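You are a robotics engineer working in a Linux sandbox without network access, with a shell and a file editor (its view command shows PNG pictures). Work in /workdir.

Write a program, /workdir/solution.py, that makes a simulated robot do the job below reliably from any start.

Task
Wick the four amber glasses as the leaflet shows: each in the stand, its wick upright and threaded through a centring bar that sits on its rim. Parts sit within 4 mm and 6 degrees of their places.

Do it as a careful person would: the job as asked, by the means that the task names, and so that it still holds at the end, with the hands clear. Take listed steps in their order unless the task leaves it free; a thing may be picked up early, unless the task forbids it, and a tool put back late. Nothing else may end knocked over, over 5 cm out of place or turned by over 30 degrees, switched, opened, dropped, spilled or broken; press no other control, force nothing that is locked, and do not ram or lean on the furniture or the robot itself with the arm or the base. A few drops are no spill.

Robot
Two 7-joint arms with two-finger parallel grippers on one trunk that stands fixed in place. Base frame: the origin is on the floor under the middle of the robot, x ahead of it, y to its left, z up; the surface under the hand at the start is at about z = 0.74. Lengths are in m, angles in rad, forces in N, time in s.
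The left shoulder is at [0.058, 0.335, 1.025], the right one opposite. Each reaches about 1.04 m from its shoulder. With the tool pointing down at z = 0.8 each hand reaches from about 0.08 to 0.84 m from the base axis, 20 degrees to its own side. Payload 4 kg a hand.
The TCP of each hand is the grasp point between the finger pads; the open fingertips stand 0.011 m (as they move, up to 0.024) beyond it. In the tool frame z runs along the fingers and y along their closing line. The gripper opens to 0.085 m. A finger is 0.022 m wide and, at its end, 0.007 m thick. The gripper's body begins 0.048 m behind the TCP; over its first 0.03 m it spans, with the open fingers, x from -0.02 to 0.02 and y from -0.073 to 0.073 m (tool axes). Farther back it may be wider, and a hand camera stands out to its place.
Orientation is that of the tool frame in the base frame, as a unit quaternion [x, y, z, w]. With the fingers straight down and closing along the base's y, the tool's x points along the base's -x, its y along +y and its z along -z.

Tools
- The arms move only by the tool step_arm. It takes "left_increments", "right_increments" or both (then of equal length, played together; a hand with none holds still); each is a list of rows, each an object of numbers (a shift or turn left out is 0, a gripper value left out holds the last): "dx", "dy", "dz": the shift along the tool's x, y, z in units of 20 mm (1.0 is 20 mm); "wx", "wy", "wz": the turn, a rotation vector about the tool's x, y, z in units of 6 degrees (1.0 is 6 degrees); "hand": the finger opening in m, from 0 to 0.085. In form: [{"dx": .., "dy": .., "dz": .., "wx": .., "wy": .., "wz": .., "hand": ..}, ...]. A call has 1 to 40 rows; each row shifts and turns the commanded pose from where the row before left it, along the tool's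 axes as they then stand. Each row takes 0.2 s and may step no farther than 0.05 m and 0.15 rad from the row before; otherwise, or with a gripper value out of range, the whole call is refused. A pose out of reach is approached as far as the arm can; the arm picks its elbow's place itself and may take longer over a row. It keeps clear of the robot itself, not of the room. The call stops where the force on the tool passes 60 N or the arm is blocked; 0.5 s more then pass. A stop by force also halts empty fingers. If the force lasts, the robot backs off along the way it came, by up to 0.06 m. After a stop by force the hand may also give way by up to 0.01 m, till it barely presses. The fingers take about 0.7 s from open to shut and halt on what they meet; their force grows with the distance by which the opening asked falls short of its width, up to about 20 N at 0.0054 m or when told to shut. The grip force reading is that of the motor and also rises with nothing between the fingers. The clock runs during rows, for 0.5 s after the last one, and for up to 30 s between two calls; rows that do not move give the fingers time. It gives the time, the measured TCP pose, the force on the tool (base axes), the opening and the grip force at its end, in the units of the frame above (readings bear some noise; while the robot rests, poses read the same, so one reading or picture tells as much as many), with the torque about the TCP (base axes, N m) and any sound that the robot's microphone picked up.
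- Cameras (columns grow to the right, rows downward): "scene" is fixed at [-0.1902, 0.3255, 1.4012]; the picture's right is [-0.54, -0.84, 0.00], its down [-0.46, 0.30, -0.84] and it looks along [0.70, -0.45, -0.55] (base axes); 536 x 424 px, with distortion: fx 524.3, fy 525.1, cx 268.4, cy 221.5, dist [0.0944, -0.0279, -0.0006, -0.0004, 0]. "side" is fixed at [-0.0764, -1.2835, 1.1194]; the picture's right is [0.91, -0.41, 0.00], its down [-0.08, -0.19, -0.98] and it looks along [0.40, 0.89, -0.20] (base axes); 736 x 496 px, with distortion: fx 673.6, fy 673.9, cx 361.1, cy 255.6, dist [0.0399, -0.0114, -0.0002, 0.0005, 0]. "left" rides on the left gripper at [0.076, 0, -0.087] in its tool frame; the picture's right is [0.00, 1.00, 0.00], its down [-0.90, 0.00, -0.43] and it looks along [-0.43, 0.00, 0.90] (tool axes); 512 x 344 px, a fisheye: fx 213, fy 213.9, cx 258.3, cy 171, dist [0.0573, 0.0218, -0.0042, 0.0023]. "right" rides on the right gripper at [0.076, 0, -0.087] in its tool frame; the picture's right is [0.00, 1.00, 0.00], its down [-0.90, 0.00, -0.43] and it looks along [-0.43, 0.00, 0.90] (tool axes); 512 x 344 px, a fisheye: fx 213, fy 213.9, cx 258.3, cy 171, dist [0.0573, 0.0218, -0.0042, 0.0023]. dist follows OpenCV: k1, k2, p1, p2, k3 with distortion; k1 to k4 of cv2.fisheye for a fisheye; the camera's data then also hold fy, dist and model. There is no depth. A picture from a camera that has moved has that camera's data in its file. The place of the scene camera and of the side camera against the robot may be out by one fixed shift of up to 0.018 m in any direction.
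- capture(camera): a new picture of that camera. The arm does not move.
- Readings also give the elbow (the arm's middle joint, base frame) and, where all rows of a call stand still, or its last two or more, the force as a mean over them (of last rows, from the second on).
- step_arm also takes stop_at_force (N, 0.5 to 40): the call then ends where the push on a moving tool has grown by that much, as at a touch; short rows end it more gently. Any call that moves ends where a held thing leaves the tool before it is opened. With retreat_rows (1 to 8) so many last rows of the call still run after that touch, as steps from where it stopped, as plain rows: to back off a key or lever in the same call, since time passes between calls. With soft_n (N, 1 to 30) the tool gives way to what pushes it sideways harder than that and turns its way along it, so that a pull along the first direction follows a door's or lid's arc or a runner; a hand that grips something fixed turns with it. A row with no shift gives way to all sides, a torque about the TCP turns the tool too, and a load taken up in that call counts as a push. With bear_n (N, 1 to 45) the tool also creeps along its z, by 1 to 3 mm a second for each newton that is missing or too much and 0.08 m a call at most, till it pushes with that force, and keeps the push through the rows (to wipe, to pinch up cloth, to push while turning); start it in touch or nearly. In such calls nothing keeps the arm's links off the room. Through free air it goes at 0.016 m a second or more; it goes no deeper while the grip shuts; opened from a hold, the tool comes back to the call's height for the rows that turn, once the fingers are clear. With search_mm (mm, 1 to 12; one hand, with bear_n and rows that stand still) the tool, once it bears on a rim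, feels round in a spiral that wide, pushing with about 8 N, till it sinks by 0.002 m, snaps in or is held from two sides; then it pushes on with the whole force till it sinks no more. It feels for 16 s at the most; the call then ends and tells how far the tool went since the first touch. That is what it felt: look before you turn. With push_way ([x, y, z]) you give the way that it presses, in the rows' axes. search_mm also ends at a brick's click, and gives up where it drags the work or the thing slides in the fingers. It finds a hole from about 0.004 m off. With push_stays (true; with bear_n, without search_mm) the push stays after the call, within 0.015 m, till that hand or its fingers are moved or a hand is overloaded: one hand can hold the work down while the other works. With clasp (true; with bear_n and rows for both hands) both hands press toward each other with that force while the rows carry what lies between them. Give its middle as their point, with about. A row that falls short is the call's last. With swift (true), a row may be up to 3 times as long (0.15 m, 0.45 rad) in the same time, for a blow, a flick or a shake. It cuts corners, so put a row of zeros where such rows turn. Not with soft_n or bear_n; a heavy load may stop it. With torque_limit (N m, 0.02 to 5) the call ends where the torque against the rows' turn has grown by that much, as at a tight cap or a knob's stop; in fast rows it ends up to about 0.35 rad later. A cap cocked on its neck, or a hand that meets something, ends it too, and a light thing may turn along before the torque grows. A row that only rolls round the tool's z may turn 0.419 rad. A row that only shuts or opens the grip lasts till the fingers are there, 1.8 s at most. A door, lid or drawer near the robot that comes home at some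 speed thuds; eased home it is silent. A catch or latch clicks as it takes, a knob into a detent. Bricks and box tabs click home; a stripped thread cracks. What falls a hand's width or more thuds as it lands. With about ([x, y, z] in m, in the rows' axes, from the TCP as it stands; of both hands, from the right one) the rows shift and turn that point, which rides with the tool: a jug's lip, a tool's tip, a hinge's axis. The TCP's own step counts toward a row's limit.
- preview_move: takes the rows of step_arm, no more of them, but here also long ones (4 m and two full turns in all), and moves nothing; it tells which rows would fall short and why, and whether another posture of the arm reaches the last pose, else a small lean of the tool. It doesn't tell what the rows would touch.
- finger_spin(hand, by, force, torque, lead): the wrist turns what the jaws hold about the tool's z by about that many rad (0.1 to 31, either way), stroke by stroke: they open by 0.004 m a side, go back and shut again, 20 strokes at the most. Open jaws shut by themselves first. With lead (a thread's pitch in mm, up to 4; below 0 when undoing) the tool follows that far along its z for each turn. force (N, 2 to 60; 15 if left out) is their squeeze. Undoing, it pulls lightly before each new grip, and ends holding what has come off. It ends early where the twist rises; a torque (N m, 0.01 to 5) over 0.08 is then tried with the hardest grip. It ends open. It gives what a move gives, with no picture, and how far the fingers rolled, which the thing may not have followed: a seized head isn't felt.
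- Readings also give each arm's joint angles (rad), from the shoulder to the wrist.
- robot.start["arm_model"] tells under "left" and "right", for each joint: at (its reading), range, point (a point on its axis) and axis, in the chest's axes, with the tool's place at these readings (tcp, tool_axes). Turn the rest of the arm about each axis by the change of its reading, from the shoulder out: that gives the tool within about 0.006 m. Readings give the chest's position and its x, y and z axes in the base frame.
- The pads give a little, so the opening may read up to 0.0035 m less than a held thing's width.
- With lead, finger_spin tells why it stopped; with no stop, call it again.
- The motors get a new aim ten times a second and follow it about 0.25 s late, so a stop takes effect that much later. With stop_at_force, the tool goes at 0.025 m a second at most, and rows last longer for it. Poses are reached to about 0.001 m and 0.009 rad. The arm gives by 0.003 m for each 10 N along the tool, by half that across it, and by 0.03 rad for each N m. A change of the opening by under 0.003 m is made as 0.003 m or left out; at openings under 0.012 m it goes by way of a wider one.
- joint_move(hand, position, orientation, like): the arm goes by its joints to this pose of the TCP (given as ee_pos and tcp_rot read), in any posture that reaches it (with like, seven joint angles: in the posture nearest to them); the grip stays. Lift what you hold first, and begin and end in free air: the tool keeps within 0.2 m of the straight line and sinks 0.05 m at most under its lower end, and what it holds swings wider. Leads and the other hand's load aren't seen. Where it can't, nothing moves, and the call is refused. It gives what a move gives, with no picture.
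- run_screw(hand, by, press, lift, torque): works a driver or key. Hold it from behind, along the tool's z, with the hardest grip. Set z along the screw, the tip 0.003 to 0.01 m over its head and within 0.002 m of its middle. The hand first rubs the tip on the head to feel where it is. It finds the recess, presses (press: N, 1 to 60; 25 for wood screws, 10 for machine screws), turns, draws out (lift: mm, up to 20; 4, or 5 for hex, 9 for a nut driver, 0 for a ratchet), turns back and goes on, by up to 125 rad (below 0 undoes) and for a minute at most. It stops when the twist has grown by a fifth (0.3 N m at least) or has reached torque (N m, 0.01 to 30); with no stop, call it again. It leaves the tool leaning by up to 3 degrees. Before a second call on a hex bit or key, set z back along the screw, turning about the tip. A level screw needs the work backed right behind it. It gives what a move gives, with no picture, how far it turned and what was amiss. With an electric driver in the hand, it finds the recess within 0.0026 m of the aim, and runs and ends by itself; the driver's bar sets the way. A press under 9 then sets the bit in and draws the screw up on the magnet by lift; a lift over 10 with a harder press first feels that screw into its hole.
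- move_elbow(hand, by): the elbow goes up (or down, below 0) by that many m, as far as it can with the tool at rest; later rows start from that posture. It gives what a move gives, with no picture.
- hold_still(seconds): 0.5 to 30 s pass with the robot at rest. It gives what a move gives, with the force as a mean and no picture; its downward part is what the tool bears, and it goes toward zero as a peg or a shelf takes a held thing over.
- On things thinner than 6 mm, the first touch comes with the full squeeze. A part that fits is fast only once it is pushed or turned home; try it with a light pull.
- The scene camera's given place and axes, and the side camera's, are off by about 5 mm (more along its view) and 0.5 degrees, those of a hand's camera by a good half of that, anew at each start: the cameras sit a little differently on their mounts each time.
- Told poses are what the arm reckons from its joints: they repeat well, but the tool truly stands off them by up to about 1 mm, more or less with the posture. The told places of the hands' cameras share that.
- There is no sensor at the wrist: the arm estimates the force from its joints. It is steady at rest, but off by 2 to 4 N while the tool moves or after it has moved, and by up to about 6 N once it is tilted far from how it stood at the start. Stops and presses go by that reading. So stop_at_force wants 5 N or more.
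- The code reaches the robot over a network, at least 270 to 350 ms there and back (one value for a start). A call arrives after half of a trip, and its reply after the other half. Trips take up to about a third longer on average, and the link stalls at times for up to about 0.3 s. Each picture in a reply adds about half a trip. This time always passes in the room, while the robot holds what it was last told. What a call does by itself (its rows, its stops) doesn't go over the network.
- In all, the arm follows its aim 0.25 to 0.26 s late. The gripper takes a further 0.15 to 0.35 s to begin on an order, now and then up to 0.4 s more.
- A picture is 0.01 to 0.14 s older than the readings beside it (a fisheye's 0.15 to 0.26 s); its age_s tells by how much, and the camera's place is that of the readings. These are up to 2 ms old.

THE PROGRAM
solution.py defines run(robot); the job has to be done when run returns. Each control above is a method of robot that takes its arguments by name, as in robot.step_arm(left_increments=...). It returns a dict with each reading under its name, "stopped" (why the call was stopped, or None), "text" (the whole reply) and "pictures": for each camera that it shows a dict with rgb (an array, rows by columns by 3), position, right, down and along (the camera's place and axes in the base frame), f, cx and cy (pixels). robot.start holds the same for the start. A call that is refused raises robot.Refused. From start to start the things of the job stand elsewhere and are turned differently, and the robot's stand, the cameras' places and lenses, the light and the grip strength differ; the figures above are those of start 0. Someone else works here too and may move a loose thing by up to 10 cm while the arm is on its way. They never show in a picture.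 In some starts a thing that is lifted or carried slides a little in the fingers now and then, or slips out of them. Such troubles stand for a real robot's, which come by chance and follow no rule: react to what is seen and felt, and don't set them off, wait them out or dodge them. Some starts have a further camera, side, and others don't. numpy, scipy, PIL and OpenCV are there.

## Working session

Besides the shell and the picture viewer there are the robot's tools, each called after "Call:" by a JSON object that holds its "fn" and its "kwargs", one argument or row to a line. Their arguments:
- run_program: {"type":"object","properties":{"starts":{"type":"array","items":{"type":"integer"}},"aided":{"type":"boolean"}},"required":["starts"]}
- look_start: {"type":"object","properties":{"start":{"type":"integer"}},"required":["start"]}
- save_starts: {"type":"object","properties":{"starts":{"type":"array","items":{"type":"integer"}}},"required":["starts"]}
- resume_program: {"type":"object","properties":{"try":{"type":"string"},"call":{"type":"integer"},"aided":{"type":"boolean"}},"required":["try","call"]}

Start 0 reads:
clock: 0.0
left_ee_pos: [0.4856, 0.2437, 1.0372]
left_tcp_rot: [0.0, 1.0, 0.0, 0.001]
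left_wrist_force: [0.0, 0.0, 0.0]
left_wrist_torque: [0.0, 0.0, 0.0]
left_width: 0.0852
left_gripper_force: 0.1
left_joint angles: [-0.3, 0.405, -0.737, 1.491, 0.274, 1.351, 2.686]
left_elbow: [0.212, 0.385, 1.4129]
right_ee_pos: [0.4849, -0.2449, 1.0652]
right_tcp_rot: [-0.001, 1.0, 0.0, 0.0]
right_wrist_force: [0.0, 0.0, 0.0]
right_wrist_torque: [0.0, 0.0, 0.0]
right_width: 0.0852
right_gripper_force: 0.1
right_joint angles: [-0.497, 0.52, -1.152, 1.417, 0.473, 1.504, 2.51]
right_elbow: [0.2352, -0.4348, 1.3931]
chest position: [0.0001, 0.0, 1.025]
chest axes: [[1.0, 0.0004, 0.0], [-0.0004, 1.0, 0.0], [0.0, 0.0, 1.0]]
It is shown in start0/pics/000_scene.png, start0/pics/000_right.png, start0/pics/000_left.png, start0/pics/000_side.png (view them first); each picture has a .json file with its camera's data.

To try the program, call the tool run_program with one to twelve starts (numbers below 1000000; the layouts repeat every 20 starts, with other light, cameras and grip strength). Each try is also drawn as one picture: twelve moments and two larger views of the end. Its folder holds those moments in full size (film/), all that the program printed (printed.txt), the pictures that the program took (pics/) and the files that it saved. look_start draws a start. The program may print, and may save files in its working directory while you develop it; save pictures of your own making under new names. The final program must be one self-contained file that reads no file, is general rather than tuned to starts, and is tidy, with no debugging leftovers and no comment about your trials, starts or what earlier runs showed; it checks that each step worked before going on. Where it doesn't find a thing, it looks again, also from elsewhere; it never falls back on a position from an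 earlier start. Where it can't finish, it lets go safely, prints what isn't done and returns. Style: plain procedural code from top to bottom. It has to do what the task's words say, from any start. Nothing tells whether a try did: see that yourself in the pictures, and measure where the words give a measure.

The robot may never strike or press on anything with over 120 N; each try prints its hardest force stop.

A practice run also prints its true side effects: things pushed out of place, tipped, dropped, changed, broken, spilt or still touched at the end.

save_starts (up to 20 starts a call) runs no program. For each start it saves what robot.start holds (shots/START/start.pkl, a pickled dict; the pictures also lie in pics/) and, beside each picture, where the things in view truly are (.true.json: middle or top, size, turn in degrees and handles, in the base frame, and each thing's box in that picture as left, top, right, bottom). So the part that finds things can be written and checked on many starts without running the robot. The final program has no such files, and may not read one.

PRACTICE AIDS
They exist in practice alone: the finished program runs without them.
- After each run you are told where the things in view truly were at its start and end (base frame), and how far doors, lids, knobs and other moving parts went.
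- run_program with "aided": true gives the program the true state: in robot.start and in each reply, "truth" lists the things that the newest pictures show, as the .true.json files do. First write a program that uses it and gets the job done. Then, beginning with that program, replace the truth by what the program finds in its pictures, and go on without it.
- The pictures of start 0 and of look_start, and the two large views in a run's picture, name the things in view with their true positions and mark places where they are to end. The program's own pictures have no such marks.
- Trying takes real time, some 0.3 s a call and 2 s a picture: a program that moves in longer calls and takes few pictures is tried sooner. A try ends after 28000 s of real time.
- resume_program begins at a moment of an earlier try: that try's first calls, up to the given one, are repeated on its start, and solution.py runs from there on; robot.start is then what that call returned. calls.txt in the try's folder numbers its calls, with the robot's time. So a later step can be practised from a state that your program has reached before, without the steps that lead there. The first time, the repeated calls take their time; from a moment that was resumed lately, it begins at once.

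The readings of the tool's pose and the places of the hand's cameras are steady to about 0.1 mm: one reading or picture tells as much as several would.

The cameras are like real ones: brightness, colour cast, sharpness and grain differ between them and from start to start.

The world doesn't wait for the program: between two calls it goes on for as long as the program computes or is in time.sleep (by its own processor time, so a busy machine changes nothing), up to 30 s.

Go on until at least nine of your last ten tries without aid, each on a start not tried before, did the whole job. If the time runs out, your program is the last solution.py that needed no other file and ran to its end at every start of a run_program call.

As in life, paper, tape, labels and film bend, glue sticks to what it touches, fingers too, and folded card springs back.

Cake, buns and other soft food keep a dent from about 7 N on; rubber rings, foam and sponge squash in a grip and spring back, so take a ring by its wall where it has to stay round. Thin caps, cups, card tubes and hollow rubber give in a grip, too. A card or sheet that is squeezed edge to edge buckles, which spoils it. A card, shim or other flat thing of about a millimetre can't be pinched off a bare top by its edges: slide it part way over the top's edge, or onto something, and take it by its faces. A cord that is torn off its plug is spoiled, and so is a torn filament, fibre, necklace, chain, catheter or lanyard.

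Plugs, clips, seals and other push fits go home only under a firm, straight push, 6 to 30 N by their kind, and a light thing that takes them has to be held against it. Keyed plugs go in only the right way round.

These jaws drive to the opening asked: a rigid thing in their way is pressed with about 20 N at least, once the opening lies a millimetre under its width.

```bash
cd /workdir; ls -laR . | head -50; nproc; free -g; python3 -c "import cv2, scipy, numpy; print(cv2.__version__, scipy.__version__, numpy.__version__)"
```

```text
.:
total 16
drwxr-xr-x  4 agent agent 4096 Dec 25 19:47 .
drwxr-xr-x 22 root  root  4096 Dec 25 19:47 ..
drwxr-xr-x  2 agent agent 4096 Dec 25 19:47 pics
drwxr-xr-x  3 agent agent 4096 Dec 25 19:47 start0

./pics:
total 8
drwxr-xr-x 2 agent agent 4096 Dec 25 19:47 .
drwxr-xr-x 4 agent agent 4096 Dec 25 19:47 ..

./start0:
total 12
drwxr-xr-x 3 agent agent 4096 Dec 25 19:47 .
drwxr-xr-x 4 agent agent 4096 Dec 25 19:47 ..
drwxr-xr-x 2 agent agent 4096 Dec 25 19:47 pics

./start0/pics:
total 1428
drwxr-xr-x 2 agent agent   4096 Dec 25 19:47 .
drwxr-xr-x 3 agent agent   4096 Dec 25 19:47 ..
-rw-r--r-- 1 agent agent    271 Jan  1  1970 000_left.json
-rw-r--r-- 1 agent agent 285387 Jan  1  1970 000_left.png
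-rw-r--r-- 1 agent agent    266 Jan  1  1970 000_right.json
-rw-r--r-- 1 agent agent 258383 Jan  1  1970 000_right.png
-rw-r--r-- 1 agent agent    278 Jan  1  1970 000_scene.json
-rw-r--r-- 1 agent agent 310687 Jan  1  1970 000_scene.png
-rw-r--r-- 1 agent agent    278 Jan  1  1970 000_side.json
-rw-r--r-- 1 agent agent 574125 Jan  1  1970 000_side.png
2
               total        used        free      shared  buff/cache   available
Mem:               3           0           3           0           0           3
Swap:              0           0           0
4.12.0 1.16.1 2.3.5
```

View /workdir/start0/pics/000_scene.png

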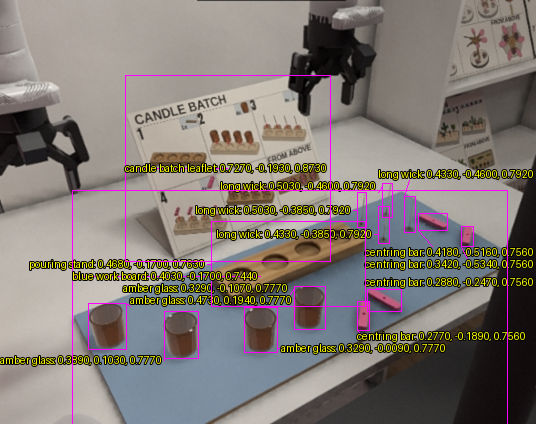

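View /workdir/start0/pics/000_right.png

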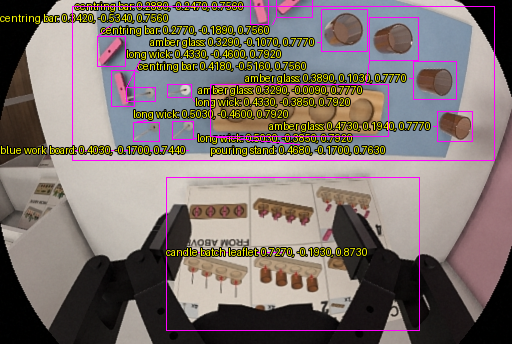

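View /workdir/start0/pics/000_left.png

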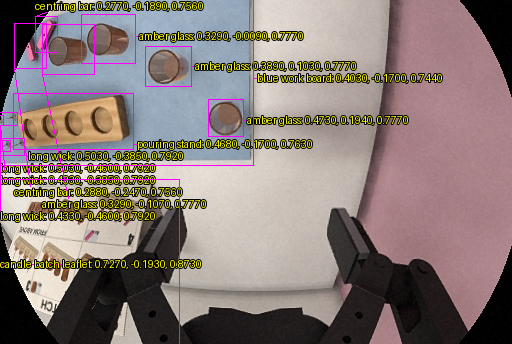

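View /workdir/start0/pics/000_side.png

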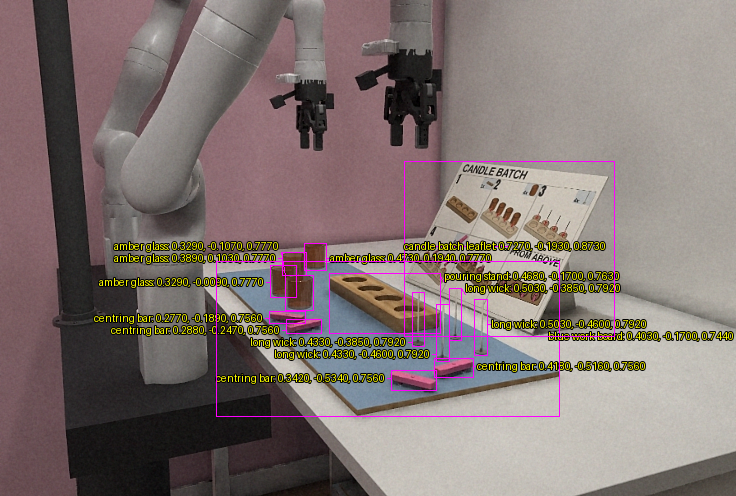

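Call:
{"fn": "save_starts", "kwargs": {
  "starts": [0,1,2,3,4,5,6,7,8,9,10,11,12,13,14,15,16,17,18,19]
}}

```text
shots/0: start.pkl, pics/000_scene.true.json, pics/000_right.true.json, pics/000_left.true.json, pics/000_side.true.json
shots/1: start.pkl, pics/000_scene.true.json, pics/000_right.true.json, pics/000_left.true.json, pics/000_side.true.json
shots/2: start.pkl, pics/000_scene.true.json, pics/000_right.true.json, pics/000_left.true.json, pics/000_side.true.json
shots/3: start.pkl, pics/000_scene.true.json, pics/000_right.true.json, pics/000_left.true.json, pics/000_side.true.json
shots/4: start.pkl, pics/000_scene.true.json, pics/000_right.true.json, pics/000_left.true.json, pics/000_side.true.json
shots/5: start.pkl, pics/000_scene.true.json, pics/000_right.true.json, pics/000_left.true.json, pics/000_side.true.json
shots/6: start.pkl, pics/000_scene.true.json, pics/000_right.true.json, pics/000_left.true.json, pics/000_side.true.json
shots/7: start.pkl, pics/000_scene.true.json, pics/000_right.true.json, pics/000_left.true.json, pics/000_side.true.json
shots/8: start.pkl, pics/000_scene.true.json, pics/000_right.true.json, pics/000_left.true.json, pics/000_side.true.json
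shots/9: start.pkl, pics/000_scene.true.json, pics/000_right.true.json, pics/000_left.true.json, pics/000_side.true.json
shots/10: start.pkl, pics/000_scene.true.json, pics/000_right.true.json, pics/000_left.true.json, pics/000_side.true.json
shots/11: start.pkl, pics/000_scene.true.json, pics/000_right.true.json, pics/000_left.true.json, pics/000_side.true.json
shots/12: start.pkl, pics/000_scene.true.json, pics/000_right.true.json, pics/000_left.true.json, pics/000_side.true.json
shots/13: start.pkl, pics/000_scene.true.json, pics/000_right.true.json, pics/000_left.true.json, pics/000_side.true.json
shots/14: start.pkl, pics/000_scene.true.json, pics/000_right.true.json, pics/000_left.true.json, pics/000_side.true.json
shots/15: start.pkl, pics/000_scene.true.json, pics/000_right.true.json, pics/000_left.true.json, pics/000_side.true.json
shots/16: start.pkl, pics/000_scene.true.json, pics/000_right.true.json, pics/000_left.true.json, pics/000_side.true.json
shots/17: start.pkl, pics/000_scene.true.json, pics/000_right.true.json, pics/000_left.true.json, pics/000_side.true.json
shots/18: start.pkl, pics/000_scene.true.json, pics/000_right.true.json, pics/000_left.true.json, pics/000_side.true.json
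shots/19: start.pkl, pics/000_scene.true.json, pics/000_right.true.json, pics/000_left.true.json, pics/000_side.true.json
```

```bash
cd /workdir; cat start0/pics/*.json; ls -R shots | head -40
```

```text
{"position": [0.4102, 0.2443, 1.1245], "right": [-0.0011, 1.0, 0.0002], "down": [0.9024, 0.0009, 0.4308], "along": [0.4308, 0.0006, -0.9024], "f": 213.0, "cx": 258.3, "cy": 171.0, "fy": 213.9, "dist": [0.0573, 0.0218, -0.0042, 0.0023], "model": "fisheye", "age_s": 0.233}{"position": [0.4087, -0.245, 1.1519], "right": [-0.0014, 1.0, 0.0007], "down": [0.9029, 0.001, 0.43], "along": [0.43, 0.0013, -0.9029], "f": 213.0, "cx": 258.3, "cy": 171.0, "fy": 213.9, "dist": [0.0573, 0.0218, -0.0042, 0.0023], "model": "fisheye", "age_s": 0.172}{"position": [-0.1902, 0.3255, 1.4012], "right": [-0.5404, -0.8414, 0.0], "down": [-0.4628, 0.2973, -0.8351], "along": [0.7027, -0.4513, -0.55], "f": 524.3, "cx": 268.4, "cy": 221.5, "fy": 525.1, "dist": [0.0944, -0.0279, -0.0006, -0.0004, 0], "model": "radial", "age_s": 0.017}{"position": [-0.0764, -1.2835, 1.1194], "right": [0.9116, -0.411, 0.0], "down": [-0.0841, -0.1865, -0.9789], "along": [0.4023, 0.8924, -0.2046], "f": 673.6, "cx": 361.1, "cy": 255.6, "fy": 673.9, "dist": [0.0399, -0.0114, -0.0002, 0.0005, 0], "model": "radial", "age_s": 0.017}shots:
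0
1
10
11
12
13
14
15
16
17
18
19
2
3
4
5
6
7
8
9

shots/0:
pics
start.pkl

shots/0/pics:
000_left.json
000_left.png
000_left.true.json
000_right.json
000_right.png
000_right.true.json
000_scene.json
000_scene.png
000_scene.true.json
000_side.json
000_side.png
000_side.true.json
```

```bash
cd /workdir; cat shots/0/pics/000_scene.true.json; echo; python3 -c "
import pickle
d=pickle.load(open('shots/0/start.pkl','rb'))
for k,v in d.items():
    if k=='pictures':
        for c,p in v.items():
            print(c,{a:(b if a!='rgb' else b.shape) for a,b in p.items()})
    else: print(k,repr(v))
"
```

```text
{"time_s": 0.0, "things": [{"name": "amber glass", "centre": [0.473, 0.194, 0.777], "size": [0.052, 0.052, 0.055], "yaw": -1.0, "tilt": 0, "foot_top_z": [0.749, 0.804], "box": [88, 303, 126, 349]}, {"name": "long wick", "centre": [0.503, -0.385, 0.792], "size": [0.02, 0.02, 0.086], "yaw": -90.0, "tilt": 0, "foot_top_z": [0.749, 0.834], "box": [357, 192, 366, 227]}, {"name": "centring bar", "centre": [0.277, -0.189, 0.756], "size": [0.064, 0.016, 0.014], "yaw": 134.0, "tilt": 0, "foot_top_z": [0.749, 0.763], "box": [357, 301, 369, 330]}, {"name": "amber glass", "centre": [0.389, 0.103, 0.777], "size": [0.052, 0.052, 0.055], "yaw": 70.0, "tilt": 0, "foot_top_z": [0.749, 0.804], "box": [164, 311, 198, 358]}, {"name": "long wick", "centre": [0.503, -0.46, 0.792], "size": [0.02, 0.02, 0.086], "yaw": -90.0, "tilt": 0, "foot_top_z": [0.749, 0.834], "box": [382, 183, 392, 217]}, {"name": "centring bar", "centre": [0.418, -0.516, 0.756], "size": [0.064, 0.016, 0.014], "yaw": -170.0, "tilt": 0, "foot_top_z": [0.749, 0.763], "box": [418, 213, 447, 230]}, {"name": "amber glass", "centre": [0.329, -0.009, 0.777], "size": [0.052, 0.052, 0.055], "yaw": 125.0, "tilt": 0, "foot_top_z":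 [0.749, 0.804], "box": [244, 307, 277, 352]}, {"name": "long wick", "centre": [0.433, -0.385, 0.792], "size": [0.02, 0.02, 0.086], "yaw": -90.0, "tilt": 0, "foot_top_z": [0.749, 0.834], "box": [378, 206, 389, 243]}, {"name": "centring bar", "centre": [0.288, -0.247, 0.756], "size": [0.064, 0.016, 0.014], "yaw": 13.0, "tilt": 0, "foot_top_z": [0.749, 0.763], "box": [367, 289, 401, 311]}, {"name": "amber glass", "centre": [0.329, -0.107, 0.777], "size": [0.052, 0.052, 0.055], "yaw": 54.0, "tilt": 0, "foot_top_z": [0.749, 0.804], "box": [294, 286, 325, 329]}, {"name": "long wick", "centre": [0.433, -0.46, 0.792], "size": [0.02, 0.02, 0.086], "yaw": -90.0, "tilt": 0, "foot_top_z": [0.749, 0.834], "box": [404, 196, 415, 232]}, {"name": "centring bar", "centre": [0.342, -0.534, 0.756], "size": [0.064, 0.016, 0.014], "yaw": -56.0, "tilt": 0, "foot_top_z": [0.749, 0.763], "box": [461, 226, 473, 246]}, {"name": "pouring stand", "centre": [0.468, -0.17, 0.763], "size": [0.32, 0.084, 0.028], "yaw": -90.0, "tilt": 0, "foot_top_z": [0.749, 0.777], "box": [211, 221, 365, 306]}, {"name": "blue work board", "centre": [0.403, -0.17, 0.744], "size": [0.8, 0.32, 0.009], "yaw": -90.0, "tilt": 0, "foot_top_z": [0.74, 0.749], "box": [72, 190, 507, 446]}, {"name": "candle batch leaflet", "centre": [0.727, -0.193, 0.873], "size": [0.42, 0.193, 0.265], "yaw": -87.0, "tilt": 0, "foot_top_z": [0.74, 1.005], "box": [125, 75, 330, 261]}]}
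stopped None
text 'clock: 0.0\nleft_ee_pos: [0.4856, 0.2437, 1.0372]\nleft_tcp_rot: [0.0, 1.0, 0.0, 0.001]\nleft_wrist_force: [0.0, 0.0, 0.0]\nleft_wrist_torque: [0.0, 0.0, 0.0]\nleft_width: 0.0852\nleft_gripper_force: 0.1\nleft_joint angles: [-0.3, 0.405, -0.737, 1.491, 0.274, 1.351, 2.686]\nleft_elbow: [0.212, 0.385, 1.4129]\nright_ee_pos: [0.4849, -0.2449, 1.0652]\nright_tcp_rot: [-0.001, 1.0, 0.0, 0.0]\nright_wrist_force: [0.0, 0.0, 0.0]\nright_wrist_torque: [0.0, 0.0, 0.0]\nright_width: 0.0852\nright_gripper_force: 0.1\nright_joint angles: [-0.497, 0.52, -1.152, 1.417, 0.473, 1.504, 2.51]\nright_elbow: [0.2352, -0.4348, 1.3931]\nchest position: [0.0001, 0.0, 1.025]\nchest axes: [[1.0, 0.0004, 0.0], [-0.0004, 1.0, 0.0], [0.0, 0.0, 1.0]]'
clock 0.0
left_ee_pos [0.4856, 0.2437, 1.0372]
left_tcp_rot [0.0, 1.0, 0.0, 0.001]
left_wrist_force [0.0, 0.0, 0.0]
left_wrist_torque [0.0, 0.0, 0.0]
left_width 0.0852
left_gripper_force 0.1
left_joint angles [-0.3, 0.405, -0.737, 1.491, 0.274, 1.351, 2.686]
left_elbow [0.212, 0.385, 1.4129]
right_ee_pos [0.4849, -0.2449, 1.0652]
right_tcp_rot [-0.001, 1.0, 0.0, 0.0]
right_wrist_force [0.0, 0.0, 0.0]
right_wrist_torque [0.0, 0.0, 0.0]
right_width 0.0852
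right_gripper_force 0.1
right_joint angles [-0.497, 0.52, -1.152, 1.417, 0.473, 1.504, 2.51]
right_elbow [0.2352, -0.4348, 1.3931]
chest position [0.0001, 0.0, 1.025]
chest axes [[1.0, 0.0004, 0.0], [-0.0004, 1.0, 0.0], [0.0, 0.0, 1.0]]
scene {'position': array([-0.1902,  0.3255,  1.4012]), 'right': array([-0.5404, -0.8414,  0.    ]), 'down': array([-0.4628,  0.2973, -0.8351]), 'along': array([ 0.7027, -0.4513, -0.55  ]), 'f': 524.3, 'cx': 268.4, 'cy': 221.5, 'fy': 525.1, 'dist': array([ 0.0944, -0.0279, -0.0006, -0.0004,  0.    ]), 'model': 'radial', 'age_s': 0.017, 'rgb': (424, 536, 3)}
right {'position': array([ 0.4087, -0.245 ,  1.1519]), 'right': array([-1.4e-03,  1.0e+00,  7.0e-04]), 'down': array([0.9029, 0.001 , 0.43  ]), 'along': array([ 0.43  ,  0.0013, -0.9029]), 'f': 213.0, 'cx': 258.3, 'cy': 171.0, 'fy': 213.9, 'dist': array([ 0.0573,  0.0218, -0.0042,  0.0023]), 'model': 'fisheye', 'age_s': 0.172, 'rgb': (344, 512, 3)}
left {'position': array([0.4102, 0.2443, 1.1245]), 'right': array([-1.1e-03,  1.0e+00,  2.0e-04]), 'down': array([9.024e-01, 9.000e-04, 4.308e-01]), 'along': array([ 4.308e-01,  6.000e-04, -9.024e-01]), 'f': 213.0, 'cx': 258.3, 'cy': 171.0, 'fy': 213.9, 'dist': array([ 0.0573,  0.0218, -0.0042,  0.0023]), 'model': 'fisheye', 'age_s': 0.233, 'rgb': (344, 512, 3)}
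side {'position': array([-0.0764, -1.2835,  1.1194]), 'right': array([ 0.9116, -0.411 ,  0.    ]), 'down': array([-0.0841, -0.1865, -0.9789]), 'along': array([ 0.4023,  0.8924, -0.2046]), 'f': 673.6, 'cx': 361.1, 'cy': 255.6, 'fy': 673.9, 'dist': array([ 0.0399, -0.0114, -0.0002,  0.0005,  0.    ]), 'model': 'radial', 'age_s': 0.017, 'rgb': (496, 736, 3)}
arm_model {'left': {'at': [-0.30107, 0.40439, -0.7367, 1.49051, 0.27437, 1.35071, 2.68641], 'range': [[-3.05433, 3.05433], [-2.19911, 2.19911], [-3.05433, 3.05433], [0.03491, 2.53073], [-3.05433, 3.05433], [-2.04204, 2.04204], [-3.05433, 3.05433]], 'point': [[0.06, 0.33, -0.1284], [0.0584, 0.3351, 0.0], [0.1356, 0.3658, 0.1934], [0.2123, 0.3846, 0.3885], [0.3927, 0.2895, 0.345], [0.4855, 0.2439, 0.322], [0.4857, 0.2437, 0.1546]], 'axis': [[0.0, 0.0, -1.0], [-0.2965, 0.955, 0.0], [0.3758, 0.1167, 0.9193], [0.3703, 0.8905, -0.2644], [0.8769, -0.429, -0.2169], [0.4395, 0.8982, 0.0001], [0.0013, -0.0005, -1.0]], 'slides': [False, False, False, False, False, False, False], 'tcp': [0.4858, 0.2436, 0.0125], 'tool_axes': [[-1.0, -0.0001, -0.0013], [-0.0001, 1.0, -0.0005], [0.0013, -0.0005, -1.0]]}, 'right': {'at': [-0.49812, 0.52046, -1.15192, 1.41651, 0.47298, 1.50378, 2.50961], 'range': [[-3.05433, 3.05433], [-2.19911, 2.19911], [-3.05433, 3.05433], [0.03491, 2.53073], [-3.05433, 3.05433], [-2.04204, 2.04204], [-3.05433, 3.05433]], 'point': [[0.06, -0.33, -0.1284], [0.0574, -0.3347, 0.0], [0.1463, -0.3903, 0.1825], [0.235, -0.4356, 0.3679], [0.3995, -0.3079, 0.357], [0.4846, -0.2453, 0.3499], [0.4846, -0.2451, 0.1825]], 'axis': [[0.0, 0.0, 1.0], [0.4777, 0.8785, 0.0], [-0.4369, 0.2376, -0.8676], [-0.5021, 0.7359, 0.4543], [-0.8046, -0.59, 0.0666], [-0.5914, 0.8064, -0.0002], [-0.0005, -0.0001, 1.0]], 'slides': [False, False,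 False, False, False, False, False], 'tcp': [0.4847, -0.2451, 0.0404], 'tool_axes': [[-1.0, -0.0008, -0.0005], [-0.0008, 1.0, 0.0001], [0.0005, 0.0001, -1.0]]}}
```

```bash
cd /workdir; mkdir -p v; python3 -c "
from PIL import Image
im=Image.open('shots/0/pics/000_scene.png').crop((110,60,350,280)).resize((1200,1100),Image.LANCZOS); im.save('v/a.png')
im=Image.open('shots/0/pics/000_right.png').resize((1536,1032),Image.LANCZOS); im.save('v/b.png')
"
```

```text
(no output)
```

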